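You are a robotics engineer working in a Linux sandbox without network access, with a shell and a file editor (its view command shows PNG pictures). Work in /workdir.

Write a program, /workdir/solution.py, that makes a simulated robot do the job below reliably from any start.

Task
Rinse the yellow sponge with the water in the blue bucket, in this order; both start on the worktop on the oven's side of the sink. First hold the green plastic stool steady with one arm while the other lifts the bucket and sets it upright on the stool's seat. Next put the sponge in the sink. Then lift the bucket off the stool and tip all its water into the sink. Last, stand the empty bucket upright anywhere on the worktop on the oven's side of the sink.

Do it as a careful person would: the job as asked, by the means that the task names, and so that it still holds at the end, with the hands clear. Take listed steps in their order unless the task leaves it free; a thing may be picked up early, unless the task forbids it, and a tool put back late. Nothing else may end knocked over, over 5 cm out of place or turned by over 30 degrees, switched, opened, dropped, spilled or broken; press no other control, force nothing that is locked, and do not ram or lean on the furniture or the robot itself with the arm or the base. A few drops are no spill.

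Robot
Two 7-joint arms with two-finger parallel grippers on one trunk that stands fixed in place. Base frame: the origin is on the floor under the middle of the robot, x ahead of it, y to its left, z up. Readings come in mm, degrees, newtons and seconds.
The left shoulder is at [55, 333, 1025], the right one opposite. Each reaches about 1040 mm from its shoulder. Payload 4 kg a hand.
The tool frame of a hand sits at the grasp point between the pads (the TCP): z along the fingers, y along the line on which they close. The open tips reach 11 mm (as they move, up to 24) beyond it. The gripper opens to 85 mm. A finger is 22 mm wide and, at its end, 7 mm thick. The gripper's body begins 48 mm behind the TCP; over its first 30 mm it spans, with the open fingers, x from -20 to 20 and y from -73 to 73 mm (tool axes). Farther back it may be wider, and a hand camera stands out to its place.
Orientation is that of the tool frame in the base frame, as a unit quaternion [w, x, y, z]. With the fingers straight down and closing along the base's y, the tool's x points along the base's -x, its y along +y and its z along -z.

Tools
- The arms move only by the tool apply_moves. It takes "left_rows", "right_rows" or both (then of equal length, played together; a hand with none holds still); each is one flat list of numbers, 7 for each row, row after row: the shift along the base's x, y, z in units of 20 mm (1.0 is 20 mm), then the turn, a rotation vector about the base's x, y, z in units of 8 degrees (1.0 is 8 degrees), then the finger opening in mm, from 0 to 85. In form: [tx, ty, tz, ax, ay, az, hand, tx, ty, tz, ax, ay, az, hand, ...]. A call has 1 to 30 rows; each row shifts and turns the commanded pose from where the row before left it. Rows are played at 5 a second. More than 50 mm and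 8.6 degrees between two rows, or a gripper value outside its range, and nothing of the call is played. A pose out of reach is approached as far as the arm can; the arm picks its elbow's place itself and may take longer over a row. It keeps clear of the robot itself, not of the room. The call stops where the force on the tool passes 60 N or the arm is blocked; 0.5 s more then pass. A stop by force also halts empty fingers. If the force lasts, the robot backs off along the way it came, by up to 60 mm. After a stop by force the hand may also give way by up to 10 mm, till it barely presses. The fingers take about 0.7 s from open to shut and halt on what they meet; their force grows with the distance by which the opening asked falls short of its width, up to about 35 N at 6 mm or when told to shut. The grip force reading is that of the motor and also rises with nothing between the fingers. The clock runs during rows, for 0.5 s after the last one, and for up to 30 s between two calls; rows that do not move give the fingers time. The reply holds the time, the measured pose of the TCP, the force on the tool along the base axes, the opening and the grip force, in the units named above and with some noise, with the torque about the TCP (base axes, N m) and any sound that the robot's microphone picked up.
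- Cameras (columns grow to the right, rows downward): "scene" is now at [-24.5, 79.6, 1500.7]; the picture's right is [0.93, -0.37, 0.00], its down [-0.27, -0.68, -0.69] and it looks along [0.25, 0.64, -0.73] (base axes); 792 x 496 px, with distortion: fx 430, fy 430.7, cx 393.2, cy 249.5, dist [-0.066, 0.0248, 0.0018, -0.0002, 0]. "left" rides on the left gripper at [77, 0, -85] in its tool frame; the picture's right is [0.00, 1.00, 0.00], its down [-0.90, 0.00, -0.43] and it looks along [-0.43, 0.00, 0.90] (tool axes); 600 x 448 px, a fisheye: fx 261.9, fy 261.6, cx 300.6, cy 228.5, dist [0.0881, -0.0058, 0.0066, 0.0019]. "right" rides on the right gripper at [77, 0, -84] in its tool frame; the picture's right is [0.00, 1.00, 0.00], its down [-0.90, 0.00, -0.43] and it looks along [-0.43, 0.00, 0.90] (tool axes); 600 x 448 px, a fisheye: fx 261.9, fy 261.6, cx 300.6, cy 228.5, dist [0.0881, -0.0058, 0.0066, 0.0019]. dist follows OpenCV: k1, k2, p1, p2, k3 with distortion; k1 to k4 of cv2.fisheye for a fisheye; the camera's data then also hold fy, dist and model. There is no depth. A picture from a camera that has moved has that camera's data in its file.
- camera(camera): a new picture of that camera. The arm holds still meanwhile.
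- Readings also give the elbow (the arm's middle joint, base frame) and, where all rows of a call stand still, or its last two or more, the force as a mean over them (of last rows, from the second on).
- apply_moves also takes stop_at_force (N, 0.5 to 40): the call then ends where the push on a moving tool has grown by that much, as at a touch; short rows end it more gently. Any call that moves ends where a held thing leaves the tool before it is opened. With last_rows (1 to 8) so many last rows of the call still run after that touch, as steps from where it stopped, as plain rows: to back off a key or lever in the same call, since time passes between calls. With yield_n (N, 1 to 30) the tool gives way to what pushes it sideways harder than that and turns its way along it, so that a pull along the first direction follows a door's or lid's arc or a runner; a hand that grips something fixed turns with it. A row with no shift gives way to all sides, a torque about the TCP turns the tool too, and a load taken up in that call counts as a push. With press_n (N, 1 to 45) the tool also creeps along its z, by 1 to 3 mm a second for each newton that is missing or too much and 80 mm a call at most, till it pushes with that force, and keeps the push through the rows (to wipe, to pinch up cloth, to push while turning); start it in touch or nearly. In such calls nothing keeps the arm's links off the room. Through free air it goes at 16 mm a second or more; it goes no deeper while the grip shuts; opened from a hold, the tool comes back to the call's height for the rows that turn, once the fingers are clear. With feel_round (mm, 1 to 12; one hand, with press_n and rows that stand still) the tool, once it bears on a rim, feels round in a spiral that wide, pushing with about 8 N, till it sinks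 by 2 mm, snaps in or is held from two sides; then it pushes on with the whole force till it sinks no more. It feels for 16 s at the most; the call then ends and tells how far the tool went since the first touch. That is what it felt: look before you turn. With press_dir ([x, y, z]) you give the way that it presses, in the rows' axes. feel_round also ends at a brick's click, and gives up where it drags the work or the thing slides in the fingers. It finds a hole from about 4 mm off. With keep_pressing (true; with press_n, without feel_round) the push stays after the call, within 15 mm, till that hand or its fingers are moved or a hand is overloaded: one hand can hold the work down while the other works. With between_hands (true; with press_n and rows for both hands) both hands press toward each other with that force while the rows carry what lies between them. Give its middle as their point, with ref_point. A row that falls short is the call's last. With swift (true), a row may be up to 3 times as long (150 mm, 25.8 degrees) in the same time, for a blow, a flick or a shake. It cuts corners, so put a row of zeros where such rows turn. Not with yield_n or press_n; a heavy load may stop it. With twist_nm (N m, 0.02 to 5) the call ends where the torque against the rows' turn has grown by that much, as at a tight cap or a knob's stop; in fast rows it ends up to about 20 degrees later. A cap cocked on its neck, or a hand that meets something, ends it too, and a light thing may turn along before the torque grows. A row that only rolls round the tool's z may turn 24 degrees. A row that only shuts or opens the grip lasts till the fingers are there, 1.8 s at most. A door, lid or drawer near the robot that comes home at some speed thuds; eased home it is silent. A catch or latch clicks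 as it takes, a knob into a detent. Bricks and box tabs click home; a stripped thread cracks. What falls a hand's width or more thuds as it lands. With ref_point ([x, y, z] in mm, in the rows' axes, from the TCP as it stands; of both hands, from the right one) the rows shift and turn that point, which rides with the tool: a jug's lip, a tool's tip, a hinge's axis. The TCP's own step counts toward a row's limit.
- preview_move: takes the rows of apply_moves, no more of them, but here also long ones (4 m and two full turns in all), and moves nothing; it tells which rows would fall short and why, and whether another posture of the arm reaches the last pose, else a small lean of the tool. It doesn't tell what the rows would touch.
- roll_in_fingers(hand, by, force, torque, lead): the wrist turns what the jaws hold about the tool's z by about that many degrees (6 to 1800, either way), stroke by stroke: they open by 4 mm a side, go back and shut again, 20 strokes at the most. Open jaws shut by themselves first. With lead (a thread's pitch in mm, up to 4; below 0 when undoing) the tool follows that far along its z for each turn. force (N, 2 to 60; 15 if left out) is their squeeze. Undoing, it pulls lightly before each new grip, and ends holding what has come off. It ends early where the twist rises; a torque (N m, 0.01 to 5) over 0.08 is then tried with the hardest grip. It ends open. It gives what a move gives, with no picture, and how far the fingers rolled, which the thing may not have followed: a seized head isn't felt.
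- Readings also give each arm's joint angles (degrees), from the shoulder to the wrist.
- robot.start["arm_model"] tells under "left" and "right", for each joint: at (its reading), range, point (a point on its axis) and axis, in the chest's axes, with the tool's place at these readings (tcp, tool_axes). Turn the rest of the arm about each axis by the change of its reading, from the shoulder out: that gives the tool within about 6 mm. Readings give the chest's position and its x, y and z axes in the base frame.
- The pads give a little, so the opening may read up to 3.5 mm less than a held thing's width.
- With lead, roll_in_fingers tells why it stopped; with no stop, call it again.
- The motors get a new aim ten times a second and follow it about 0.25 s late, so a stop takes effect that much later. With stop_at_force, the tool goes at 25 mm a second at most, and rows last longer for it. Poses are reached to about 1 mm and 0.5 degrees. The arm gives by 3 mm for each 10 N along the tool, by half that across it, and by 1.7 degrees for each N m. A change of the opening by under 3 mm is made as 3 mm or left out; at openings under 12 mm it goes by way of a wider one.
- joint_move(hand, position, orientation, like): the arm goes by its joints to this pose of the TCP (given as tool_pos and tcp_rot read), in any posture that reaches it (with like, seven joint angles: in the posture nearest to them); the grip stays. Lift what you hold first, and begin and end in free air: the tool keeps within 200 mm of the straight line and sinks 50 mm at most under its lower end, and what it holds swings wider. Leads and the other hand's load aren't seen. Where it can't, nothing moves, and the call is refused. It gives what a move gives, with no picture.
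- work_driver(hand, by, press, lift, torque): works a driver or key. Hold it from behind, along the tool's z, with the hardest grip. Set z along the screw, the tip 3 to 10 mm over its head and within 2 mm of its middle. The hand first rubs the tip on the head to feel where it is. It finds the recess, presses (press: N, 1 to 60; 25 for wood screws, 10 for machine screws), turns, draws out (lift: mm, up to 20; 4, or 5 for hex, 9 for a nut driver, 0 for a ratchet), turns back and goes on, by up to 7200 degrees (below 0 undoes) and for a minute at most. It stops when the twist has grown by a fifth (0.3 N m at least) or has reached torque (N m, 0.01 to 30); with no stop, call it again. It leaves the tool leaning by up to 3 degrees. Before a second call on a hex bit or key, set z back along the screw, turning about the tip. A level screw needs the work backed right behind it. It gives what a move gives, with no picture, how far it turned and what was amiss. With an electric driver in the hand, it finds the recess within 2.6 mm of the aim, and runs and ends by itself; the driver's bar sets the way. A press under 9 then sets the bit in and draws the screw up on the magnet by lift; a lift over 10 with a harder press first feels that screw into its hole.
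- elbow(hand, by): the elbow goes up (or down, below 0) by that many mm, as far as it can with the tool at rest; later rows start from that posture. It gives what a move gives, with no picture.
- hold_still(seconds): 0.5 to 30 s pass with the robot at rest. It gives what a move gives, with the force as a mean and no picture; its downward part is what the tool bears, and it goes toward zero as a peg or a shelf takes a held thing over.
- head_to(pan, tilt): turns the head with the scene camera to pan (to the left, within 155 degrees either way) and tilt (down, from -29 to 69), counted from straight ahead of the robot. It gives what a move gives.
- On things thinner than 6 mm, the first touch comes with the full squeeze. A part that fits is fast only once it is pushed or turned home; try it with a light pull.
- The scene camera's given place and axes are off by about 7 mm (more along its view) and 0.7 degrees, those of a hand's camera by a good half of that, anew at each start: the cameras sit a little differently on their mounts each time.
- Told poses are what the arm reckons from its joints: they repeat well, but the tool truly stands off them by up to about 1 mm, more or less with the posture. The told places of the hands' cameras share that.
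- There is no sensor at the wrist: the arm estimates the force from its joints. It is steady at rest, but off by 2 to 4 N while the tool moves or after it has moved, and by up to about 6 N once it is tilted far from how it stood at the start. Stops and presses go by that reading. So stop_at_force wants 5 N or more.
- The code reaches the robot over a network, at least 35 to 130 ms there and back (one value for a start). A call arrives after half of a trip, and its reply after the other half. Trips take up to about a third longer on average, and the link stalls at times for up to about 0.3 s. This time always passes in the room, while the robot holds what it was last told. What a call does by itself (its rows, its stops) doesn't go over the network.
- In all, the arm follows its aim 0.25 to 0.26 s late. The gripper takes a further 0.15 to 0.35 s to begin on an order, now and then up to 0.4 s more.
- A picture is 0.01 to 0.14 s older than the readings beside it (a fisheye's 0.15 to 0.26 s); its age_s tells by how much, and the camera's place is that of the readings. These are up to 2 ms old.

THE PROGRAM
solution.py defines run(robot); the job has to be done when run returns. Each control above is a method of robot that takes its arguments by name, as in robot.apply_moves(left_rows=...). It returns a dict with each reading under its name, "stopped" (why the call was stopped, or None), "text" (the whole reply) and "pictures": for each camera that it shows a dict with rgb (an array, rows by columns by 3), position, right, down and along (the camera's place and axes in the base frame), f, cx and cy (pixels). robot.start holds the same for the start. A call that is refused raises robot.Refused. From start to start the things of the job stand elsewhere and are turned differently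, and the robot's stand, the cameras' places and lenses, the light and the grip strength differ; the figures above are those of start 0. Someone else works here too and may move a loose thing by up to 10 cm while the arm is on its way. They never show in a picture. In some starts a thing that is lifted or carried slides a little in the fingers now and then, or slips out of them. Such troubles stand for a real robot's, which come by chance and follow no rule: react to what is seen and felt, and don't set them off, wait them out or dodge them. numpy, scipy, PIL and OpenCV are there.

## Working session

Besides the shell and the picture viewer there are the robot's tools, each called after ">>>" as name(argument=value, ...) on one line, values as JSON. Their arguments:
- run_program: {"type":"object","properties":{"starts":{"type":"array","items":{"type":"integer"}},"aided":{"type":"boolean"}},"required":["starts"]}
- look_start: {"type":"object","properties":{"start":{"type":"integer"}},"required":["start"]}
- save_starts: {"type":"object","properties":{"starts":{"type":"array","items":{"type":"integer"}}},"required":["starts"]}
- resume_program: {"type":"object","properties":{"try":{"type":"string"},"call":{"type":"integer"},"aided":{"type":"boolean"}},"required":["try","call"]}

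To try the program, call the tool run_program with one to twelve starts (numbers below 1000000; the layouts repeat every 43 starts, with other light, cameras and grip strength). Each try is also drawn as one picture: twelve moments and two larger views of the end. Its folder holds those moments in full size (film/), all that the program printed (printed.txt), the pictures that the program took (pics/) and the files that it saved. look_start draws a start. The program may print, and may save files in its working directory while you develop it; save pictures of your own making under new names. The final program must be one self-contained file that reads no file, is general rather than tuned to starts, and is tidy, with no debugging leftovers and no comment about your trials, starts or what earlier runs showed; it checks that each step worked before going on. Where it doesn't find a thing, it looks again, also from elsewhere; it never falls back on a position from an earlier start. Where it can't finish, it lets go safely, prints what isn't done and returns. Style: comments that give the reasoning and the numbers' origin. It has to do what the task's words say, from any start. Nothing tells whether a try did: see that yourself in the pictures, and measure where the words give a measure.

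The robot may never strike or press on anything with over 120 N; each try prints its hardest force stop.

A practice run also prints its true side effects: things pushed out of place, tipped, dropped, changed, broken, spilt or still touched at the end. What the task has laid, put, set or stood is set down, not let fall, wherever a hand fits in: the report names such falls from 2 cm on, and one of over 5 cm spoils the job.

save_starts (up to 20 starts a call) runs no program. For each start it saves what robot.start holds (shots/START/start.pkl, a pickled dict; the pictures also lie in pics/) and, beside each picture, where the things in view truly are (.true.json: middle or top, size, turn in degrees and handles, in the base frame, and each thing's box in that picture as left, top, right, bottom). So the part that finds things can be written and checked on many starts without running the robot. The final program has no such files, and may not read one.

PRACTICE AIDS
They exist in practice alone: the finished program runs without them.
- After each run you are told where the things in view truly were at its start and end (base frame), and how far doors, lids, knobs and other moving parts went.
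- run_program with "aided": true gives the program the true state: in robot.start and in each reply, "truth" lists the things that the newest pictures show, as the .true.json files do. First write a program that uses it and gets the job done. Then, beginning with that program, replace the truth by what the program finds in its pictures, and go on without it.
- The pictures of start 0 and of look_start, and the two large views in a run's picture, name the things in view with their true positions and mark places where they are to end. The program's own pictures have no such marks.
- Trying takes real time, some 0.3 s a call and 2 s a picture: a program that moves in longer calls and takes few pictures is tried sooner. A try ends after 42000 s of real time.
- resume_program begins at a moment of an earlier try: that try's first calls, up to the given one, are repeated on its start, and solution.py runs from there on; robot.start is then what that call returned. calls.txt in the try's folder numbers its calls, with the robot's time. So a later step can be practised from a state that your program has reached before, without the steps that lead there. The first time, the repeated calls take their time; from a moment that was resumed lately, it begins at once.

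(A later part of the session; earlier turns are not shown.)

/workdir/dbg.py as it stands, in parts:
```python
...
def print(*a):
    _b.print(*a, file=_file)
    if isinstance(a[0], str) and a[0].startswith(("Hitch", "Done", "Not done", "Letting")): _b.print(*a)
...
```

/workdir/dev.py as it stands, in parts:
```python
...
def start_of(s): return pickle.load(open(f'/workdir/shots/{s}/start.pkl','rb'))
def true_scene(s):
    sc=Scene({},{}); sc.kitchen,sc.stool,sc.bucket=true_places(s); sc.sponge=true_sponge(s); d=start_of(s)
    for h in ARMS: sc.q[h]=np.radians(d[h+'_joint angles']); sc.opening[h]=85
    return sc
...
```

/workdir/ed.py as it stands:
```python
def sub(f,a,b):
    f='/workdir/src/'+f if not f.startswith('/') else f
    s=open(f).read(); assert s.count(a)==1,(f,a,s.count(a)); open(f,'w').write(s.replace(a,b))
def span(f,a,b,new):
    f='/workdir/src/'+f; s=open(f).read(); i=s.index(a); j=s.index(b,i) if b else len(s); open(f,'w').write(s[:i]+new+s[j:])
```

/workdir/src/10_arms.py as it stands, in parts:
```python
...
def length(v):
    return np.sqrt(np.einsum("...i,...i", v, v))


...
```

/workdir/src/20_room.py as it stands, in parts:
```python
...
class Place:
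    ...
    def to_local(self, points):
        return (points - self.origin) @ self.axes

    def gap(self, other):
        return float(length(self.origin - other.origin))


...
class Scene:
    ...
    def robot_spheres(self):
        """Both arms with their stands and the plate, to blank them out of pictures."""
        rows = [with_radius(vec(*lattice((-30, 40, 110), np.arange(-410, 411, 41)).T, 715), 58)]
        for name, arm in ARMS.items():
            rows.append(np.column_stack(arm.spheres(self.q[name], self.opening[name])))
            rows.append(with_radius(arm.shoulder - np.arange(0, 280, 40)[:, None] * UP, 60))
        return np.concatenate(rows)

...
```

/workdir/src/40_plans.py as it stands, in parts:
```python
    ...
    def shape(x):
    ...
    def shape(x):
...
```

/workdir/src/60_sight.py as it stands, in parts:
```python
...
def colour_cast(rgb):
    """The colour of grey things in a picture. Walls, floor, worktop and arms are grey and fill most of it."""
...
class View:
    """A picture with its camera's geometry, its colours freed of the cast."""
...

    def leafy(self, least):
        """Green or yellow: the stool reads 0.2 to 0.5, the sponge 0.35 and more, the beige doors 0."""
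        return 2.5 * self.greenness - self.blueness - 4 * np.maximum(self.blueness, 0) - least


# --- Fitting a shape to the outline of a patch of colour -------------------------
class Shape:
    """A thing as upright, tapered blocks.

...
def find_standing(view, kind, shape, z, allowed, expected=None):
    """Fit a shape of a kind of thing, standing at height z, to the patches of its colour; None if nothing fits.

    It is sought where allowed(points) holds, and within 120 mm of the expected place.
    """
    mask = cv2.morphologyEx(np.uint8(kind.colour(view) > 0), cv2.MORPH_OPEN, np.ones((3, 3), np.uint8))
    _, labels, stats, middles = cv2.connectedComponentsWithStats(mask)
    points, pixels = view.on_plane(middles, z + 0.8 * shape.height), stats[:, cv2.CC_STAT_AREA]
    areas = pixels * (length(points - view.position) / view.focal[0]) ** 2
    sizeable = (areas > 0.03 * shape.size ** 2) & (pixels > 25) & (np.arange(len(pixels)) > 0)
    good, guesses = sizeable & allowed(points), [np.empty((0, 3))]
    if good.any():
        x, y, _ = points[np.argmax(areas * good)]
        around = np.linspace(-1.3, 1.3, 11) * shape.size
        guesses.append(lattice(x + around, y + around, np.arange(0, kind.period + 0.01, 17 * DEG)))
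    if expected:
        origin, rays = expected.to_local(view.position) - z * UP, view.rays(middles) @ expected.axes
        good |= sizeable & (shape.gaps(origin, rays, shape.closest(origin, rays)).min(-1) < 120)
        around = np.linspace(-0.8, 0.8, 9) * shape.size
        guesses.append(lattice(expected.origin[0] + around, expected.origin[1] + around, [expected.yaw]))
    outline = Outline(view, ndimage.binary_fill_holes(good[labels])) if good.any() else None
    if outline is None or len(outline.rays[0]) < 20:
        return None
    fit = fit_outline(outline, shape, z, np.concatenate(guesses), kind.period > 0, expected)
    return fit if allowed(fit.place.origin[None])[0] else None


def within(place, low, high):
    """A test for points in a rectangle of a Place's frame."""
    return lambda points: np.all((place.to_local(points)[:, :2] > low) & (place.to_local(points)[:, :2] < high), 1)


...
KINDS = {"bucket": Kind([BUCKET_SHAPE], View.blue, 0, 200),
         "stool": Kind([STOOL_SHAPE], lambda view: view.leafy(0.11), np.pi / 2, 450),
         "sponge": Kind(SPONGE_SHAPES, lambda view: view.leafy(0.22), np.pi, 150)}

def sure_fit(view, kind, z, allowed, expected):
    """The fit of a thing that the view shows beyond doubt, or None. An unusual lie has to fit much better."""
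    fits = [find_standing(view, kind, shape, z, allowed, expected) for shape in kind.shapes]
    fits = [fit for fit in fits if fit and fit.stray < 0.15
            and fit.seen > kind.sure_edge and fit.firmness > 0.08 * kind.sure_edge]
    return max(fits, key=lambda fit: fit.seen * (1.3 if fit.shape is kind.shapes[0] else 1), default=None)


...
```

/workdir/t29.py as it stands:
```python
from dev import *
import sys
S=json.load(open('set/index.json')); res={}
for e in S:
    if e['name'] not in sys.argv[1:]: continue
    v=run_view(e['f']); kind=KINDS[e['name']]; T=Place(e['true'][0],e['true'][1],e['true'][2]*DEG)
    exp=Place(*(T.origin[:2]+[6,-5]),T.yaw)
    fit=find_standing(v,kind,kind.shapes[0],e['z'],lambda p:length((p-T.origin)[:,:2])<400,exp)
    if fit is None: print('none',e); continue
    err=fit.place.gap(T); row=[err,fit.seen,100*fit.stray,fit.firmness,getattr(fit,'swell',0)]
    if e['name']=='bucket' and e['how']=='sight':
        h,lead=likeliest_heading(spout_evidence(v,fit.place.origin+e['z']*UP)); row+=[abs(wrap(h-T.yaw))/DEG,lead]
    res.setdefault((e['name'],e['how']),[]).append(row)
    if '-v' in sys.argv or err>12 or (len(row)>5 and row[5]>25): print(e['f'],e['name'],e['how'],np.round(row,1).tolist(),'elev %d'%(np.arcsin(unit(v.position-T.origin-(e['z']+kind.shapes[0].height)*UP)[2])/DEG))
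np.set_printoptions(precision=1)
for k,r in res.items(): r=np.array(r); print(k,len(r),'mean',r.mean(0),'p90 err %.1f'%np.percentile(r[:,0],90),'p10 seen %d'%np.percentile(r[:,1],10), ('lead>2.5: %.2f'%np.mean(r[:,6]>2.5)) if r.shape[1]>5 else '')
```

View /workdir/v/a.png

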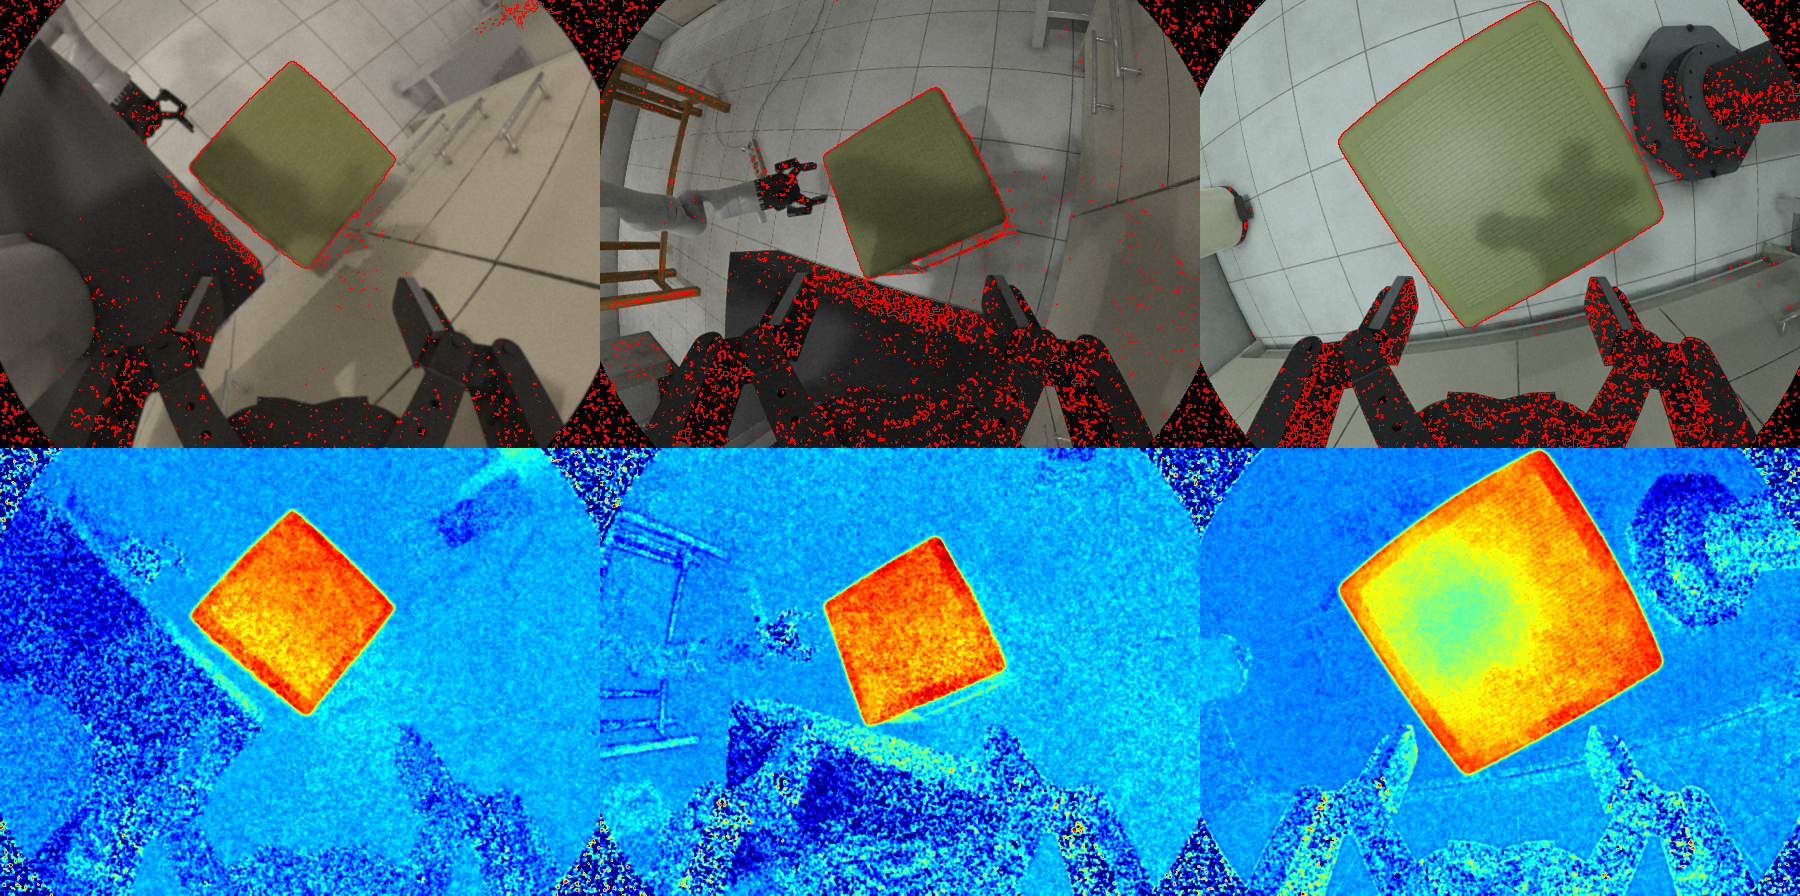

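```bash
cd /workdir && cat > t32.py <<'EOF'
from dev import *
res={}
for s in range(45):
    sc=true_scene(s); d=start_of(s)
    for cam,p in d['pictures'].items():
        v=View(p,colour_cast(p['rgb']),sc.robot_spheres()); k=sc.kitchen
        for name,z,al in (('bucket',910,within(k,(-900,-350),(-230,320))),('sponge',910,within(k,(-900,-350),(-230,320))),('stool',0,lambda P:(length(P[:,:2])<1200)&(k.to_local(P)[:,1]<-300))):
            f=sure_fit(v,KINDS[name],z,al,None); T=getattr(sc,name)
            if f and T:
                e=f.place.gap(T); res.setdefault((name,cam=='scene'),[]).append(e)
                if e>45: print(s,cam,name,round(e),np.round(f[1:4],2).tolist(),f.shape.height)
            elif f: print(s,cam,name,'ghost?',f.place.origin)
for k,r in res.items(): print(k,len(r),'mean %.1f p90 %.1f'%(np.mean(r),np.percentile(r,90)))
EOF
export OMP_NUM_THREADS=1; python3 t32.py > /tmp/a.txt & sleep 5; python3 - <<'EOF'
from ed import *
span('60_sight.py','    def leafy','\n\n# --- Fitting','''    def leafy(self, least):
        """Green or yellow: the stool reads 0.2 to 0.5, the sponge 0.35 and more, the beige doors 0.

        Dark things take on a tint from their neighbours, so more is asked of them.
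        """
        return 2.5 * self.greenness - self.blueness - 4 * np.maximum(self.blueness, 0) - least - 2 / np.exp(self.light)
''')
sub('60_sight.py','view.leafy(0.11)','view.leafy(0.09)'); sub('60_sight.py','view.leafy(0.22)','view.leafy(0.2)')
sub('60_sight.py','''    mask = cv2.morphologyEx(np.uint8(kind.colour(view) > 0), cv2.MORPH_OPEN, np.ones((3, 3), np.uint8))
''','''    colour = kind.colour(view)
    mask = cv2.morphologyEx(np.uint8(colour > 0), cv2.MORPH_OPEN, np.ones((3, 3), np.uint8))
''')
sub('60_sight.py','''    sizeable = (areas > 0.03 * shape.size ** 2) & (pixels > 25) & (np.arange(len(pixels)) > 0)
''','''    vivid = np.bincount(labels.ravel(), colour.ravel()) > 0.06 * pixels       # which the background never is
    sizeable = vivid & (areas > 0.03 * shape.size ** 2) & (pixels > 25)
''')
EOF
python3 t32.py > /tmp/b.txt; wait; cat /tmp/a.txt; echo; cat /tmp/b.txt; python3 t29.py stool sponge
```

```text
20 scene stool 54 [800.46, 0.0, 109.72] 450.0
37 left stool 97 [696.4, 0.0, 134.57] 450.0
('stool', True) 36 mean 15.4 p90 25.2
('stool', False) 80 mean 9.2 p90 15.3
('bucket', True) 39 mean 14.2 p90 24.9
('sponge', True) 10 mean 9.9 p90 16.0
('sponge', False) 11 mean 12.2 p90 19.1
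('bucket', False) 37 mean 8.9 p90 13.7

20 scene stool 55 [800.5, 0.0, 118.78] 450.0
37 left stool 96 [686.89, 0.0, 130.03] 450.0
('stool', True) 36 mean 16.1 p90 25.4
('stool', False) 79 mean 9.1 p90 15.3
('bucket', True) 39 mean 14.2 p90 24.9
('sponge', True) 10 mean 10.0 p90 16.0
('sponge', False) 11 mean 12.1 p90 19.1
('bucket', False) 37 mean 8.9 p90 13.7
set/021_start47/112_right.png sponge recheck [31.1, 96.0, 0.0, 3.6, -2.8] elev 81
set/021_start47/124_right.png sponge recheck [19.5, 103.0, 0.0, 5.4, -2.8] elev 78
set/021_start80/123_left.png sponge recheck [12.3, 156.6, 0.0, 18.2, -0.7] elev 81
('stool', 'sight') 30 mean [   4.3 1039.7    0.   121.6   -1. ] p90 err 6.0 p10 seen 903 
('stool', 'recheck') 19 mean [   4.9 1033.2    0.   131.6   -0.9] p90 err 7.3 p10 seen 916 
('sponge', 'sight') 22 mean [  4.7 273.9   0.   44.4  -1. ] p90 err 7.0 p10 seen 249 
('sponge', 'recheck') 12 mean [  8.  249.2   0.   35.8  -1.2] p90 err 18.8 p10 seen 108 
```

```bash
cd /workdir && for s in 56 70 47 84; do echo "#### $s"; grep -v -E "sight|kitchen|heading|measured|weight|yellow" runs/021_start$s/log.txt | grep -B3 -A1 -E "Hitch: (the stool|no route|the right|the left)|STOPPED|reach 3 14|PLAN hold" | sed -e 's/ sp \[.*//' | cut -c1-220; done
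```

```text
#### 56
   bucket [428, 810] y0 stool [6, 676] y59
   PLAN hold 4s []
   PLAN draw 1s [-129, -54, 0] ('left', 29)
   PLAN hold 9s ('right', 'press', 38, 'ease 34', 'left sc 29 rooms [40, 40] scores [39, 37] grip 4')
   #25 recheck stool [-1, 675] y65 err [-6, -1] 5 [h450 seen 490 stray 0.14 firm 25]
Hitch: the stool does not show where it was.
  80.3 #25 == let_go | b [429, 812, 1042] y-229 t0 st [5, 676] 150
--
  85.8 #27  NOT AT off [-738, 52, 32] 83.9 deg T [0.68, 0.01, 0.03] stopped None | clock: 85.8 F [2.4, -2.1, -0.9] w 85.2 q [-19, -41, 98, 62, -23, 64, -18] | b [429, 812, 1042] y-229 t0 st [5, 676] 150
Hitch: the bucket was not found.
 144.5 #64 == let_go | b [429, 812, 1042] y-229 t0 st [5, 676] 150
   PLAN hold 4s []
   PLAN draw 1s [-129, -54, 0] ('left', 30)
   PLAN hold 9s ('right', 'press', 40, 'ease 34', 'left sc 28 rooms [40, 40] scores [40, 35] grip 4')
 203.1 #78  STRAYED want [-27, -59, -1, 62, -38, 0, -47] F [4.4, -1.5, -0.6] w 85.2 q [20, -25, -84, 60, -31, -62, 60] | b [429, 812, 1042] y-229 t0 st [5, 676] 150
--
   #86 recheck stool None [h450 seen 771 stray 0.41 firm 98]
 229.5 #87  reach 2 14 free off [0, 0, 0] F [1.6, -2.1, 2.1] w 85.2 q [27, -117, -164, 65, -94, 59, 4] | b [429, 812, 1042] y-229 t0 st [5, 676] 150
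 232.2 #88  grip 0 F [-1.4, -3.3, 0.6] w 54.7 q [26, -118, -164, 65, -94, 60, 6] | b [429, 812, 1042] y-229 t0 st [5, 680] 149
 238.3 #89  reach 3 14 free off [2, -1, 0] F [4.6, -2.2, -0.3] w 52.1 q [14, -122, -152, 36, -81, 71, -18] | b [429, 812, 1042] y-229 t0 st [-114, 607] 142
 242.8 #91  reach 5  free off [1, -1, 0] F [2.3, -1.3, -0.7] w 85.2 q [10, -111, -149, 49, -79, 76, -13] | b [429, 812, 1042] y-229 t0 st [-115, 608] 142
 258.3 #97 == draw_stool | b [429, 812, 1042] y-229 t0 st [-115, 608] 142
   PLAN hold 11s ('right', 'press', 40, 'ease 30', 'left sc 25 rooms [40, 40] scores [39, 30] grip 4')
 271.7 #98  grip 0 F [0.9, 0.8, -0.1] w 0.0 q [80, 81, 20, 28, -60, 55, 70] | b [429, 812, 1042] y-229 t0 st [-115, 608] 142
--
   #334 recheck stool [-115, 613] y53 err [0, 4] 1 [h450 seen 1017 stray 0.00 firm 120]
 779.5 #335  reach 2 14 free off [0, 0, 0] F [2.2, -1.4, -1.5] w 85.2 q [-165, 120, 16, 35, -64, 64, -22] | b [501, 746, 1042] y-267 t0 st [-115, 609] 142
 781.5 #336  grip 0 F [0.0, -3.3, 1.5] w 54.7 q [-166, 120, 15, 36, -64, 64, -19] | b [501, 746, 1042] y-267 t0 st [-113, 609] 142
 787.6 #337  reach 3 14 free off [0, 0, 0] F [0.1, -3.3, 0.5] w 52.8 q [-162, 116, 0, 67, -81, 43, 6] | b [501, 746, 1042] y-267 t0 st [-7, 689] 152
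 792.3 #339  reach 5  free off [0, -1, 0] F [3.4, 0.0, -2.5] w 85.2 q [-168, 104, 6, 79, -77, 49, 6] | b [501, 746, 1042] y-267 t0 st [-7, 689] 152
#### 70
   bucket [516, 711] y0 stool [71, 561] y47
   PLAN hold 14s ('right', 'press', 13, 'ease -10', 'left sc -17 rooms [40, 12] scores [-11, -8] grip 3')
   PLAN draw 1s [-129, 54, 0] ('left', 32)
   PLAN hold 12s ('right', 'press', 32, 'ease 28', 'left sc 27 rooms [40, 39] scores [38, 33] grip 4')
  86.5 #18  STRAYED want [8, -41, -4, 88, -33, 24, -65] F [1.7, -0.7, -2.1] w 85.3 q [53, -37, -9, 88, -112, -38, 38] | b [515, 715, 1042] y80 t0 st [70, 570] -132
--
   #29 recheck stool [71, 560] y46 err [1, -10] -1 [h450 seen 600 stray 0.06 firm 86]
 118.9 #30  reach 2 14 free off [0, 0, 0] F [1.0, -1.4, -1.8] w 85.3 q [20, -118, -165, 71, -84, 57, 15] | b [515, 715, 1042] y80 t0 st [70, 570] -132
 121.3 #31  grip 0 F [-0.8, -4.8, -2.6] w 53.0 q [19, -118, -165, 71, -84, 57, 17] | b [515, 715, 1042] y80 t0 st [71, 570] -133
 128.2 #32  reach 3 14 free off [0, 1, 0] F [1.0, -4.0, -3.0] w 52.0 q [20, -121, -159, 41, -74, 68, -14] | b [515, 715, 1042] y80 t0 st [-54, 588] -145
 132.7 #34  reach 5  free off [0, -1, 0] F [1.1, -2.8, -3.7] w 85.3 q [15, -110, -155, 52, -72, 73, -9] | b [515, 715, 1042] y80 t0 st [-55, 588] -145
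--
 164.8 #41  STRAYED want [12, -59, 67, 96, -24, 57, 49] F [0.5, -2.4, -3.1] w 85.3 q [6, -43, 83, 96, -47, 70, 68] | b [515, 715, 1042] y80 t0 st [-55, 588] -145
 164.8 #41  NOT AT off [288, 92, 717] 79.2 deg T [-0.03, -0.11, 0.39] stopped None | clock: 164.8 F [0.5, -2.4, -3.1] w 85.3 q [6, -43, 83, 96, -47, 70, 68] | b [515, 715, 1042] y80 t0 st [-55, 588] -145
 178.3 #45 == draw_stool | b [515, 715, 1042] y80 t0 st [-55, 588] -145
   PLAN hold 12s ('right', 'press', 40, 'ease 19', 'left sc 15 rooms [40, 40] scores [38, 19] grip 4')
 193.0 #46  grip 0 F [-1.2, -0.9, -0.1] w 0.0 q [64, 75, -45, 43, 29, 48, 11] | b [515, 715, 1042] y80 t0 st [-55, 588] -145
--
      REFUSED joint_move it found no way there; nothing moved
 515.2 #181  STRAYED want [57, -12, 108, 48, -12, 110, -7] F [1.0, 0.1, -6.2] w 7.5 q [-34, 8, 53, 48, -40, 117, 9] | b [272, 646, 1190] y-252 t37 st [-55, 592] -145
 515.2 #181  NOT AT off [-107, -97, 75] 5.5 deg T [-0.09, 0.02, 0.13] stopped None | clock: 515.2 F [1.0, 0.1, -6.2] w 7.5 q [-34, 8, 53, 48, -40, 117, 9] | b [272, 646, 1190] y-252 t37 st [-55, 592] -145
Hitch: no route leads to the bucket's place.
   carry route 2 stops, rooms min [192, 59, 0] ends [192, 133, 0] [209, 59, 42] 0s
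--
 649.3 #244  NOT AT off [153, -448, 1461] 169.8 deg T [-0.13, 0.2, 0.22] stopped None | clock: 649.3 F [0.8, -1.0, 0.6] w 85.3 q [62, -14, -76, 64, -51, -59, 93] | b [454, 675, 1042] y-253 t0 st [-55, 592] -145
      REFUSED joint_move it found no way there; nothing moved
   #254 recheck stool [-43, 573] y38 err [12, -19] 3 [h450 seen 428 stray 0.29 firm 35]
Hitch: the stool does not show where it was.
 678.5 #254 == let_go | b [454, 675, 1042] y-253 t0 st [-55, 592] -145
--
   #271 recheck stool [-49, 599] y40 err [6, 7] 5 [h450 seen 778 stray 0.06 firm 90]
 735.9 #272  reach 2 14 free off [0, 1, 0] F [-0.6, -1.7, -1.9] w 85.3 q [24, -121, -158, 33, -65, 69, -18] | b [454, 675, 1042] y-253 t0 st [-55, 592] -145
 738.2 #273  grip 0 F [-1.4, 0.4, -0.9] w 51.7 q [23, -121, -158, 34, -66, 68, -16] | b [454, 675, 1042] y-253 t0 st [-58, 592] -146
 745.0 #274  reach 3 14 free off [2, -1, -1] F [-1.0, -0.2, -3.9] w 52.4 q [21, -117, -165, 73, -87, 54, 18] | b [454, 675, 1042] y-253 t0 st [68, 564] -135
 749.7 #276  reach 5  free off [0, 0, 0] F [-0.1, -1.0, -2.2] w 85.3 q [16, -106, -158, 82, -81, 60, 19] | b [454, 675, 1042] y-253 t0 st [68, 563] -135
#### 47
   bucket [703, -155] y0 stool [256, -448] y65
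   PLAN hold 10s ('left', 'leg', 31, 'ease -15', 'right sc -14 rooms [40, 3] scores [37, -16] grip 5')
   PLAN draw 1s [-73, -176, 0] ('right', 22)
   PLAN hold 12s ('left', 'press', 40, 'ease 34', 'right sc 25 rooms [40, 39] scores [39, 35] grip 7')
   #15 recheck stool [262, -446] y64 err [-1, 3] 0 [h450 seen 897 stray 0.00 firm 121]
  76.8 #16  reach 2 14 free off [0, 1, -1] F [1.4, -0.5, 1.5] w 85.2 q [-154, 122, -1, 92, -101, 30, 59] | b [713, -150, 1042] y-25 t0 st [263, -449] 65
  79.2 #17  grip 0 F [2.7, -2.8, 3.5] w 52.0 q [-155, 122, -1, 92, -104, 31, 63] | b [713, -150, 1042] y-25 t0 st [261, -447] 66
  87.4 #18  reach 3 14 free off [2, 0, 0] F [1.9, 1.5, -4.0] w 52.0 q [-134, 114, -2, 71, -76, 37, 8] | b [713, -150, 1042] y-25 t0 st [188, -612] 69
  91.9 #20  reach 5  free off [-1, 0, 1] F [1.7, -1.4, -1.3] w 85.2 q [-139, 101, 3, 84, -73, 41, 7] | b [713, -150, 1042] y-25 t0 st [186, -612] 69
 101.2 #24 == draw_stool | b [713, -150, 1042] y-25 t0 st [186, -612] 69
   PLAN hold 11s ('left', 'press', 40, 'ease 28', 'right sc 21 rooms [40, 40] scores [36, 28] grip 5')
 114.8 #25  grip 0 F [0.9, 0.2, -0.3] w 0.0 q [70, 82, -2, 31, -5, 59, 50] | b [713, -150, 1042] y-25 t0 st [186, -612] 69
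--
   carry route 5 stops, rooms min [132, 38, 60] ends [182, 56, 70] [132, 38, 75] 0s
      REFUSED joint_move it found no way there; nothing moved
 415.5 #155  STRAYED want [48, 14, 59, 70, -35, 70, -2] F [0.6, 0.0, -12.3] w 10.0 q [54, 18, 72, 69, -42, 75, 2] | b [609, -223, 1086] y-50 t40 st [187, -615] 69
Hitch: the right arm was stopped on its way.
   carry route 3 stops, rooms min [129, 47, -167] ends [131, 75, -167] [129, 59, 75] 0s
--
   #252 recheck stool [189, -613] y70 err [2, 2] 1 [h450 seen 517 stray 0.00 firm 84]
 618.3 #253  reach 2 14 free off [0, 1, 0] F [0.8, -1.0, 0.8] w 85.2 q [-129, 114, 4, 69, -78, 43, 6] | b [700, -196, 1042] y-27 t0 st [187, -615] 69
 620.7 #254  grip 0 F [-0.3, -3.7, 2.8] w 52.0 q [-130, 114, 2, 70, -79, 42, 9] | b [700, -196, 1042] y-27 t0 st [188, -613] 69
 629.7 #255  reach 3 14 free off [1, 2, -1] F [0.4, -1.1, 0.1] w 52.0 q [-149, 122, 3, 91, -100, 37, 54] | b [700, -196, 1042] y-27 t0 st [258, -452] 64
 634.3 #257  reach 5  free off [-1, 0, 1] F [1.2, -2.1, -0.3] w 85.2 q [-155, 108, 10, 102, -91, 40, 50] | b [700, -196, 1042] y-27 t0 st [257, -450] 64
#### 84
   no route 1s
   no route 1s
   no route 1s
   PLAN hold 35s ('left', 'leg', 20, 'ease -8', 'right sc -7 rooms [40, 6] scores [39, -9] grip 3')
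   PLAN draw 1s [-73, -176, 0] ('right', 30)
--
   no route 1s
   no route 1s
   no route 1s
   PLAN hold 17s ('left', 'press', 40, 'ease 15', 'right sc 7 rooms [40, 38] scores [16, 22] grip 4')
   #33 recheck stool [272, -419] y-3 err [-5, 0] 0 [h450 seen 990 stray 0.00 firm 107]
  98.5 #34  reach 2 14 free off [1, 0, -1] F [0.0, -0.2, -0.9] w 85.1 q [-129, 120, 0, 82, -79, 36, 32] | b [624, -254, 1042] y-32 t0 st [277, -419] -93
 100.8 #35  grip 0 F [-0.5, -0.9, 0.4] w 51.5 q [-131, 121, -1, 83, -80, 35, 36] | b [624, -254, 1042] y-32 t0 st [275, -414] -93
 109.6 #36  reach 3 14 free off [1, 0, 0] F [-1.5, -1.0, 0.5] w 47.2 q [-117, 118, 8, 52, -65, 56, -8] | b [624, -254, 1042] y-32 t0 st [150, -538] -70
 113.5 #38  reach 5  free off [0, 1, 0] F [-0.6, -0.4, -1.0] w 85.1 q [-123, 106, 12, 62, -62, 60, -5] | b [624, -254, 1042] y-32 t0 st [149, -533] -69
 123.2 #42 == draw_stool | b [624, -254, 1042] y-32 t0 st [149, -533] -69
   PLAN hold 5s []
   PLAN draw 1s [-64, -64, 0] ('right', 32)
   PLAN hold 12s ('left', 'press', 40, 'ease 25', 'right sc 20 rooms [40, 40] scores [39, 25] grip 3')
   #48 recheck stool [147, -535] y20 err [-2, -2] 0 [h450 seen 804 stray 0.00 firm 118]
 171.8 #49  reach 2 14 free off [1, 0, 1] F [0.3, -1.9, -0.9] w 85.1 q [-140, 117, 7, 64, -30, 47, 9] | b [624, -254, 1042] y-32 t0 st [149, -533] -69
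 173.8 #50  grip 0 F [0.1, -3.0, -1.6] w 51.5 q [-138, 117, 8, 63, -30, 48, 8] | b [624, -254, 1042] y-32 t0 st [148, -532] -70
 178.1 #51  reach 3 14 free off [0, 0, -1] F [-0.6, -0.8, -0.9] w 50.5 q [-138, 120, 11, 43, -28, 64, -1] | b [624, -254, 1042] y-32 t0 st [83, -600] -71
 182.0 #53  reach 5  free off [0, -1, 1] F [1.6, -0.7, 0.8] w 84.8 q [-141, 111, 13, 42, -26, 74, 0] | b [624, -254, 1042] y-32 t0 st [83, -600] -71
 212.3 #74 == draw_stool | b [624, -254, 1042] y-32 t0 st [83, -600] -71
   PLAN hold 13s ('left', 'press', 40, 'ease 27', 'right sc 21 rooms [40, 40] scores [38, 27] grip 5')
 227.5 #75  grip 0 F [-1.7, -2.2, -1.1] w 0.0 q [63, 87, -90, 31, -104, -66, 162] | b [624, -254, 1042] y-32 t0 st [83, -600] -71
--
   #276 recheck stool [77, -601] y19 err [-7, 2] 0 [h450 seen 860 stray 0.00 firm 104]
 655.1 #277  reach 2 14 free off [0, 1, -1] F [0.4, -1.2, 1.4] w 85.1 q [111, -125, 152, 10, 28, 76, -7] | b [636, -188, 1042] y-38 t0 st [84, -603] -71
 657.3 #278  grip 0 F [-0.2, -1.5, 1.1] w 51.5 q [111, -126, 151, 9, 28, 76, -5] | b [636, -188, 1042] y-38 t0 st [88, -603] -70
 665.3 #279  reach 3 14 free off [0, 0, 0] F [-2.0, -4.2, 2.6] w 51.2 q [112, -116, 151, 48, 23, 45, -39] | b [636, -188, 1042] y-38 t0 st [256, -412] -90
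 669.2 #281  reach 5  free off [1, 0, 1] F [0.9, -1.7, -0.1] w 85.1 q [109, -104, 152, 57, 22, 49, -41] | b [636, -188, 1042] y-38 t0 st [255, -413] -90
```

```bash
cd /workdir && grep -A22 "#153 \|#154 " runs/021_start47/log.txt | sed -e 's/ st \[.*//' | cut -c1-220 | head -40; echo; grep -B12 -A12 "no route leads to the bucket's" runs/021_start70/log.txt | sed -e 's/ st \[.*//' | cut -c1-220; echo; grep -c joint_move runs/021_*/calls.txt; grep -c REFUSED runs/021_*/log.txt; grep -h -A1 REFUSED runs/021_*/log.txt | grep -v "^--" | sed -e 's/ st \[.*//' | cut -c1-200; grep -h "carry route" runs/021_*/log.txt
```

```text
 497.8 #176  STRAYED want [95, -27, 136, 41, -4, 101, -4] F [2.0, -1.3, -6.1] w 7.5 q [-43, 26, 49, 40, -54, 112, 14] | b [381, 744, 1115] y-258 t37
   carry route 4 stops, rooms min [190, 59, 24] ends [213, 59, 24] [224, 59, 75] 0s
      REFUSED joint_move it found no way there; nothing moved
 504.9 #178  STRAYED want [43, -13, 92, 51, -7, 107, -14] F [0.8, -1.9, -7.1] w 7.5 q [-13, 8, 81, 51, -42, 117, 7] | b [252, 647, 1192] y-244 t37
 504.9 #178  NOT AT off [-124, -91, 78] 13.3 deg T [0.06, -0.15, 0.42] stopped None | clock: 504.9 F [0.8, -1.9, -7.1] w 7.5 q [-13, 8, 81, 51, -42, 117, 7] | b [252, 647, 1192] y-244 t37
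   carry route 2 stops, rooms min [190, 59, 0] ends [192, 131, 0] [224, 59, 75] 0s
      REFUSED joint_move it found no way there; nothing moved
 510.1 #179  STRAYED want [95, -27, 136, 41, -4, 101, -4] F [0.1, -1.7, -6.1] w 7.5 q [-44, 26, 46, 40, -52, 111, 14] | b [381, 745, 1116] y-258 t37
   carry route 4 stops, rooms min [190, 59, 29] ends [214, 60, 29] [224, 59, 75] 0s
      REFUSED joint_move it found no way there; nothing moved
 515.2 #181  STRAYED want [57, -12, 108, 48, -12, 110, -7] F [1.0, 0.1, -6.2] w 7.5 q [-34, 8, 53, 48, -40, 117, 9] | b [272, 646, 1190] y-252 t37
 515.2 #181  NOT AT off [-107, -97, 75] 5.5 deg T [-0.09, 0.02, 0.13] stopped None | clock: 515.2 F [1.0, 0.1, -6.2] w 7.5 q [-34, 8, 53, 48, -40, 117, 9] | b [272, 646, 1190] y-252 t37
Hitch: no route leads to the bucket's place.
 516.4 #182  weight 6.9 F [1.9, -0.4, -6.9] w 7.5 q [-33, 8, 53, 48, -40, 117, 9] | b [272, 646, 1190] y-252 t37
   carry route 2 stops, rooms min [192, 59, 0] ends [192, 133, 0] [209, 59, 42] 0s
 519.8 #184  weight 6.0 F [1.6, -1.7, -6.0] w 7.5 q [-27, 24, 68, 50, -54, 107, 9] | b [380, 725, 1115] y-247 t37
 522.4 #185  reach 3 7 TOUCH off [0, -1, 8] F [0.5, -0.3, -5.5] w 7.5 q [-21, 22, 68, 60, -50, 100, 13] | b [380, 724, 1077] y-247 t37
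 527.0 #186  reach 2 18 free off [1, 0, 18] F [0.3, -1.2, -3.3] w 7.5 q [-2, 28, 73, 56, -38, 95, 1] | b [428, 694, 1071] y-252 t22
 532.0 #187  reach 1 18 free off [0, 0, 9] F [0.4, -1.6, 1.0] w 8.2 q [10, 40, 76, 53, -31, 93, -8] | b [454, 675, 1043] y-254 t0
 533.3 #188  reach 1 14 TOUCH off [0, 0, 8] F [0.9, -1.9, 0.8] w 8.5 q [10, 40, 75, 53, -30, 92, -8] | b [454, 675, 1043] y-254 t0
 537.6 #190  reach 0  free off [0, -1, 1] F [0.9, -1.3, -2.6] w 60.5 q [-4, 40, 70, 26, -35, 110, -14] | b [454, 675, 1042] y-253 t0
 539.6 #191 == set_bucket_down | b [454, 675, 1042] y-253 t0
 539.6 #191 == let_go | b [454, 675, 1042] y-253 t0
   #194 sight bucket hand True [453, 673] y-33 err [-1, -2] -140 910.0 [h265 seen 539 stray 0.00 firm 192]
   kitchen [596, 227] 270.4 ('err', [3, -1])

runs/021_start29/calls.txt:44
runs/021_start44/calls.txt:60
runs/021_start47/calls.txt:92
runs/021_start48/calls.txt:67
runs/021_start56/calls.txt:154
runs/021_start70/calls.txt:126
runs/021_start74/calls.txt:87
runs/021_start80/calls.txt:93
runs/021_start84/calls.txt:109
runs/021_start29/log.txt:1
runs/021_start44/log.txt:1
runs/021_start47/log.txt:2
runs/021_start48/log.txt:2
runs/021_start56/log.txt:1
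runs/021_start70/log.txt:7
runs/021_start74/log.txt:3
runs/021_start80/log.txt:1
runs/021_start84/log.txt:1
      REFUSED joint_move it found no way there; nothing moved
 289.1 #116  weight 5.6 F [2.0, 0.2, -5.6] w 10.8 q [-135, 36, -34, 99, -82, 81, 35] | b [311, -817, 1121] y-151 t105
      REFUSED joint_move it found no way there; nothing moved
 372.5 #151  STRAYED want [79, 47, 55, 89, 56, 95, -21] F [-0.4, 2.1, -3.4] w 8.0 q [83, 51, 64, 90, 51, 90, -17] | b [462, 391, 1126] y-96 t107
      REFUSED joint_move it found no way there; nothing moved
 415.5 #155  STRAYED want [48, 14, 59, 70, -35, 70, -2] F [0.6, 0.0, -12.3] w 10.0 q [54, 18, 72, 69, -42, 75, 2] | b [609, -223, 1086] y-50 t40
      REFUSED joint_move it found no way there; nothing moved
 541.4 #218  weight 3.1 F [1.5, 1.2, -3.1] w 8.4 q [-38, 63, 9, 34, -105, 96, 1] | b [787, -399, 1129] y-120 t108
      REFUSED joint_move it found no way there; nothing moved
 209.2 #72  STRAYED want [70, 58, 19, 31, 49, -8, -36] F [-0.9, -1.1, -0.6] w 85.1 q [62, 59, -14, 30, -12, -4, 53] | b [518, 696, 1042] y-145 t0
      REFUSED joint_move it found no way there; nothing moved
 394.7 #149  STRAYED want [33, 11, 103, 79, -26, 55, -12] F [-1.6, -0.9, -8.7] w 9.9 q [-3, 0, 50, 78, -1, 52, -30] | b [370, 782, 1135] y-150 t38
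      REFUSED joint_move it found no way there; nothing moved
 651.9 #280  STRAYED want [113, -41, 129, 101, -67, 83, 30] F [0.7, 0.2, -2.1] w 8.9 q [108, -46, 118, 102, -61, 75, 26] | b [481, 144, 1130] y-267 t109
      REFUSED joint_move it found no way there; nothing moved
 467.6 #165  weight 3.4 F [1.2, 0.8, -3.4] w 8.2 q [-23, 30, -2, 102, -85, 106, 40] | b [465, 43, 1125] y-269 t106
      REFUSED joint_move it found no way there; nothing moved
 491.1 #175  STRAYED want [86, -14, 93, 52, -5, 105, -15] F [1.3, -0.7, -5.0] w 7.5 q [21, 8, 71, 52, -39, 114, 6] | b [421, 454, 1183] y76 t36
      REFUSED joint_move it found no way there; nothing moved
 497.8 #176  STRAYED want [95, -27, 136, 41, -4, 101, -4] F [2.0, -1.3, -6.1] w 7.5 q [-43, 26, 49, 40, -54, 112, 14] | b [381, 744, 1115] y-258 t37
      REFUSED joint_move it found no way there; nothing moved
 504.9 #178  STRAYED want [43, -13, 92, 51, -7, 107, -14] F [0.8, -1.9, -7.1] w 7.5 q [-13, 8, 81, 51, -42, 117, 7] | b [252, 647, 1192] y-244 t37
      REFUSED joint_move it found no way there; nothing moved
 510.1 #179  STRAYED want [95, -27, 136, 41, -4, 101, -4] F [0.1, -1.7, -6.1] w 7.5 q [-44, 26, 46, 40, -52, 111, 14] | b [381, 745, 1116] y-258 t37
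      REFUSED joint_move it found no way there; nothing moved
 515.2 #181  STRAYED want [57, -12, 108, 48, -12, 110, -7] F [1.0, 0.1, -6.2] w 7.5 q [-34, 8, 53, 48, -40, 117, 9] | b [272, 646, 1190] y-252 t37
      REFUSED joint_move it found no way there; nothing moved
   #254 recheck stool [-43, 573] y38 err [12, -19] 3 [h450 seen 428 stray 0.29 firm 35]
      REFUSED joint_move it found no way there; nothing moved
 395.2 #170  STRAYED want [-38, 5, -67, 84, -37, 63, 1] F [0.8, -1.4, -9.5] w 8.0 q [-46, 15, -91, 84, -17, 56, -14] | b [393, -49, 1093] y31 t52
      REFUSED joint_move it found no way there; nothing moved
 426.1 #186  weight 1.0 F [-0.5, -0.1, -1.0] w 11.5 q [-26, 40, -18, 84, -80, 98, 27] | b [493, 44, 1106] y67 t98
      REFUSED joint_move it found no way there; nothing moved
 437.6 #192  STRAYED want [-58, 4, -109, 81, -6, 62, -22] F [0.5, 0.1, -4.2] w 8.0 q [-28, -4, -68, 81, -20, 65, -12] | b [355, -50, 1080] y25 t41
      REFUSED joint_move it found no way there; nothing moved
 505.6 #216  STRAYED want [77, 76, 98, 75, 19, 85, -166] F [-2.5, -1.1, -4.2] w 6.8 q [76, 82, 107, 75, 11, 83, -160] | b [456, 370, 1126] y-70 t107
      REFUSED joint_move it found no way there; nothing moved
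 511.3 #201  weight 4.6 F [2.9, -1.7, -4.6] w 8.9 q [-52, 75, -70, 21, -31, 83, -10] | b [776, -452, 1119] y-111 t104
   carry route 5 stops, rooms min [212, 47, 37] ends [225, 47, 70] [212, 56, 75] 0s
   carry route 4 stops, rooms min [158, 38, 38] ends [158, 60, 70] [246, 38, 75] 0s
   carry route 3 stops, rooms min [221, 39, 69] ends [246, 39, 74] [221, 59, 75] 0s
   carry route 4 stops, rooms min [187, 57, 2] ends [187, 57, 2] [195, 62, 75] 0s
   carry route 4 stops, rooms min [54, 38, 43] ends [54, 60, 71] [161, 38, 75] 0s
   carry route 5 stops, rooms min [161, 39, 73] ends [161, 39, 74] [188, 59, 75] 0s
   carry route 6 stops, rooms min [213, 57, 51] ends [239, 57, 68] [213, 62, 75] 0s
   carry route 5 stops, rooms min [132, 38, 60] ends [182, 56, 70] [132, 38, 75] 0s
   carry route 3 stops, rooms min [129, 47, -167] ends [131, 75, -167] [129, 59, 75] 0s
   carry route 2 stops, rooms min [185, 39, 63] ends [246, 57, 72] [185, 39, 75] 0s
   carry route 2 stops, rooms min [187, 39, 72] ends [187, 39, 73] [275, 59, 75] 0s
   carry route 6 stops, rooms min [141, 54, 53] ends [205, 55, 72] [152, 55, 75] 0s
   carry route 4 stops, rooms min [141, 35, 48] ends [190, 74, 73] [152, 55, 75] 0s
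   carry route 6 stops, rooms min [183, 52, 38] ends [233, 56, 66] [183, 52, 75] 0s
   carry route 4 stops, rooms min [166, 38, 53] ends [166, 61, 68] [211, 38, 75] 0s
   carry route 4 stops, rooms min [192, 38, 48] ends [212, 38, 75] [223, 59, 75] 0s
   carry route 8 stops, rooms min [147, 56, 37] ends [228, 56, 70] [173, 62, 75] 0s
   carry route 6 stops, rooms min [141, 38, 49] ends [200, 61, 74] [141, 38, 75] 0s
   carry route 3 stops, rooms min [146, 38, 45] ends [146, 38, 74] [224, 59, 75] 0s
   carry route 2 stops, rooms min [186, 59, 16] ends [192, 127, 16] [224, 59, 75] 0s
   carry route 4 stops, rooms min [190, 59, 24] ends [213, 59, 24] [224, 59, 75] 0s
   carry route 2 stops, rooms min [190, 59, 0] ends [192, 131, 0] [224, 59, 75] 0s
   carry route 4 stops, rooms min [190, 59, 29] ends [214, 60, 29] [224, 59, 75] 0s
   carry route 2 stops, rooms min [192, 59, 0] ends [192, 133, 0] [209, 59, 42] 0s
   carry route 6 stops, rooms min [183, 50, 39] ends [183, 56, 42] [206, 50, 75] 0s
   carry route 6 stops, rooms min [129, 38, 38] ends [132, 61, 73] [162, 38, 75] 0s
   carry route 5 stops, rooms min [111, 38, 57] ends [142, 38, 73] [175, 59, 75] 0s
   carry route 6 stops, rooms min [178, 58, -3] ends [180, 58, -3] [178, 59, 45] 0s
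   carry route 4 stops, rooms min [87, 27, 37] ends [87, 27, 73] [126, 38, 75] 0s
   carry route 4 stops, rooms min [136, 39, 64] ends [136, 39, 73] [178, 59, 64] 0s
   carry route 6 stops, rooms min [175, 48, 42] ends [257, 53, 66] [194, 62, 45] 0s
   carry route 8 stops, rooms min [164, 38, 39] ends [186, 62, 71] [164, 38, 75] 0s
   carry route 5 stops, rooms min [164, 38, 72] ends [165, 38, 73] [167, 59, 75] 0s
```

```bash
cd /workdir && grep -B8 -A22 "#155 " runs/021_start47/log.txt | sed -e 's/ st \[.*//' | cut -c1-220; grep "PLAN pour" runs/021_start47/log.txt; sed -n 153,165p runs/021_start47/calls.txt
```

```text
 395.6 #147  grip 0 F [-1.6, -2.9, 1.9] w 16.4 q [44, -66, 142, 118, 33, 42, 136] | b [174, -644, 582] y18 t0
 397.5 #148  reach 2  free off [1, 1, 1] F [-0.5, -2.1, -2.9] w 11.6 q [61, -59, 140, 110, 25, 55, 123] | b [209, -658, 604] y19 t14
 399.3 #149  reach 3  free off [0, -1, 3] F [-2.7, -2.0, 4.0] w 12.8 q [81, -62, 144, 89, 18, 77, 109] | b [244, -681, 616] y17 t29
 400.8 #150  reach 4  free off [-1, 2, -4] F [-1.8, 0.3, -12.2] w 9.2 q [81, -58, 142, 88, 16, 83, 108] | b [218, -664, 652] y10 t39
 402.0 #151  weight 13.6 F [-1.5, -0.2, -13.6] w 9.2 q [80, -57, 142, 89, 16, 82, 109] | b [221, -667, 653] y10 t38
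 402.0 #151 == lift_bucket | b [221, -667, 653] y10 t38
   carry route 5 stops, rooms min [132, 38, 60] ends [182, 56, 70] [132, 38, 75] 0s
      REFUSED joint_move it found no way there; nothing moved
 415.5 #155  STRAYED want [48, 14, 59, 70, -35, 70, -2] F [0.6, 0.0, -12.3] w 10.0 q [54, 18, 72, 69, -42, 75, 2] | b [609, -223, 1086] y-50 t40
 416.8 #156  weight 9.0 F [-0.4, 0.7, -9.0] w 10.0 q [55, 17, 72, 70, -42, 74, 2] | b [611, -223, 1088] y-50 t40
 421.6 #158  weight 13.4 F [0.2, 0.1, -13.4] w 10.8 q [8, 25, 37, 58, -60, 79, 7] | b [705, -261, 1092] y-52 t50
 424.7 #160  weight 11.7 F [0.6, -1.1, -11.7] w 11.6 q [-10, 42, 28, 38, -79, 84, 1] | b [804, -284, 1092] y-54 t58
 426.8 #161  weight 13.1 F [1.1, -0.2, -13.1] w 11.6 q [-10, 42, 28, 37, -79, 84, 0] | b [803, -283, 1092] y-54 t58
 429.9 #163  weight 12.8 F [-0.4, 0.5, -12.8] w 12.4 q [-14, 45, 32, 44, -96, 89, 5] | b [805, -283, 1093] y-63 t70
 432.0 #164  weight 12.5 F [0.8, -1.2, -12.5] w 12.4 q [-14, 45, 32, 44, -96, 89, 5] | b [805, -282, 1093] y-63 t70
 434.1 #165  weight 12.3 F [1.0, -0.9, -12.3] w 12.4 q [-14, 45, 32, 44, -96, 89, 5] | b [805, -282, 1094] y-63 t70
 436.3 #166  weight 12.3 F [1.0, -0.8, -12.3] w 12.4 q [-14, 45, 32, 44, -96, 89, 5] | b [805, -282, 1094] y-63 t70
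      #167 joint_move STOPPED stopped (right hand): the arm was blocked; the commanded pose is now the measured one []
Hitch: the right arm was stopped on its way.
 440.6 #169  weight 6.5 F [0.3, 0.6, -6.5] w 11.6 q [-14, 45, 32, 45, -96, 90, 5] | b [805, -280, 1095] y-70 t73
   carry route 3 stops, rooms min [129, 47, -167] ends [131, 75, -167] [129, 59, 75] 0s
 446.7 #172  weight 6.3 F [0.3, 0.5, -6.3] w 9.6 q [-4, 37, 15, 22, -46, 100, 14] | b [708, -260, 1109] y-22 t40
 449.1 #173  reach 3 7 TOUCH off [-1, 0, 17] F [0.2, 0.7, -3.9] w 9.6 q [-2, 33, 15, 36, -44, 92, 20] | b [709, -261, 1078] y-22 t40
 453.8 #174  reach 2 18 free off [0, 0, 33] F [0.5, -0.7, -3.6] w 9.6 q [20, 22, 18, 53, -25, 76, 16] | b [687, -208, 1074] y-17 t26
 459.0 #175  reach 1 18 free off [0, 1, 19] F [0.6, -0.4, -0.2] w 10.4 q [44, 20, 22, 71, 1, 57, 0] | b [681, -187, 1044] y-12 t1
 460.6 #176  reach 1 14 TOUCH off [0, 1, 16] F [-0.2, 0.2, -0.9] w 10.8 q [44, 20, 22, 72, 1, 56, -1] | b [681, -189, 1043] y-12 t0
 462.1 #177  reach 1 14 TOUCH off [1, 0, 16] F [0.5, -0.9, -1.6] w 10.8 q [43, 20, 21, 72, 0, 56, -1] | b [682, -190, 1043] y-12 t0
 466.4 #179  reach 0  free off [-1, 0, 0] F [0.4, -0.3, 0.0] w 60.0 q [42, 21, 20, 57, 0, 71, 0] | b [682, -189, 1042] y-12 t0
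 468.2 #180 == set_bucket_down | b [682, -189, 1042] y-12 t0
 468.2 #180 == let_go | b [682, -189, 1042] y-12 t0
   #183 sight bucket hand True [686, -185] y112 err [4, 4] 124 910.0 [h265 seen 551 stray 0.00 firm 175]
   PLAN pour 4s right sc 27 rooms [40, 40, 40] scores [39, 35, 39] grip 5
   PLAN pour 4s right sc 28 rooms [40, 40, 40] scores [39, 36, 40] grip 5
   PLAN pour 6s right sc 26 rooms [37, 40, 40] scores [36, 35, 39] grip 5
   PLAN pour 2s right sc 27 rooms [40, 40, 40] scores [38, 34, 39] grip 5
153 406.9 s joint_move
154 408.9 s joint_move
155 415.5 s apply_moves
156 416.8 s hold_still
157 420.4 s joint_move
158 421.6 s hold_still
159 423.4 s joint_move
160 424.7 s hold_still
161 426.8 s hold_still
162 428.6 s joint_move
163 429.9 s hold_still
164 432.0 s hold_still
165 434.1 s hold_still
```

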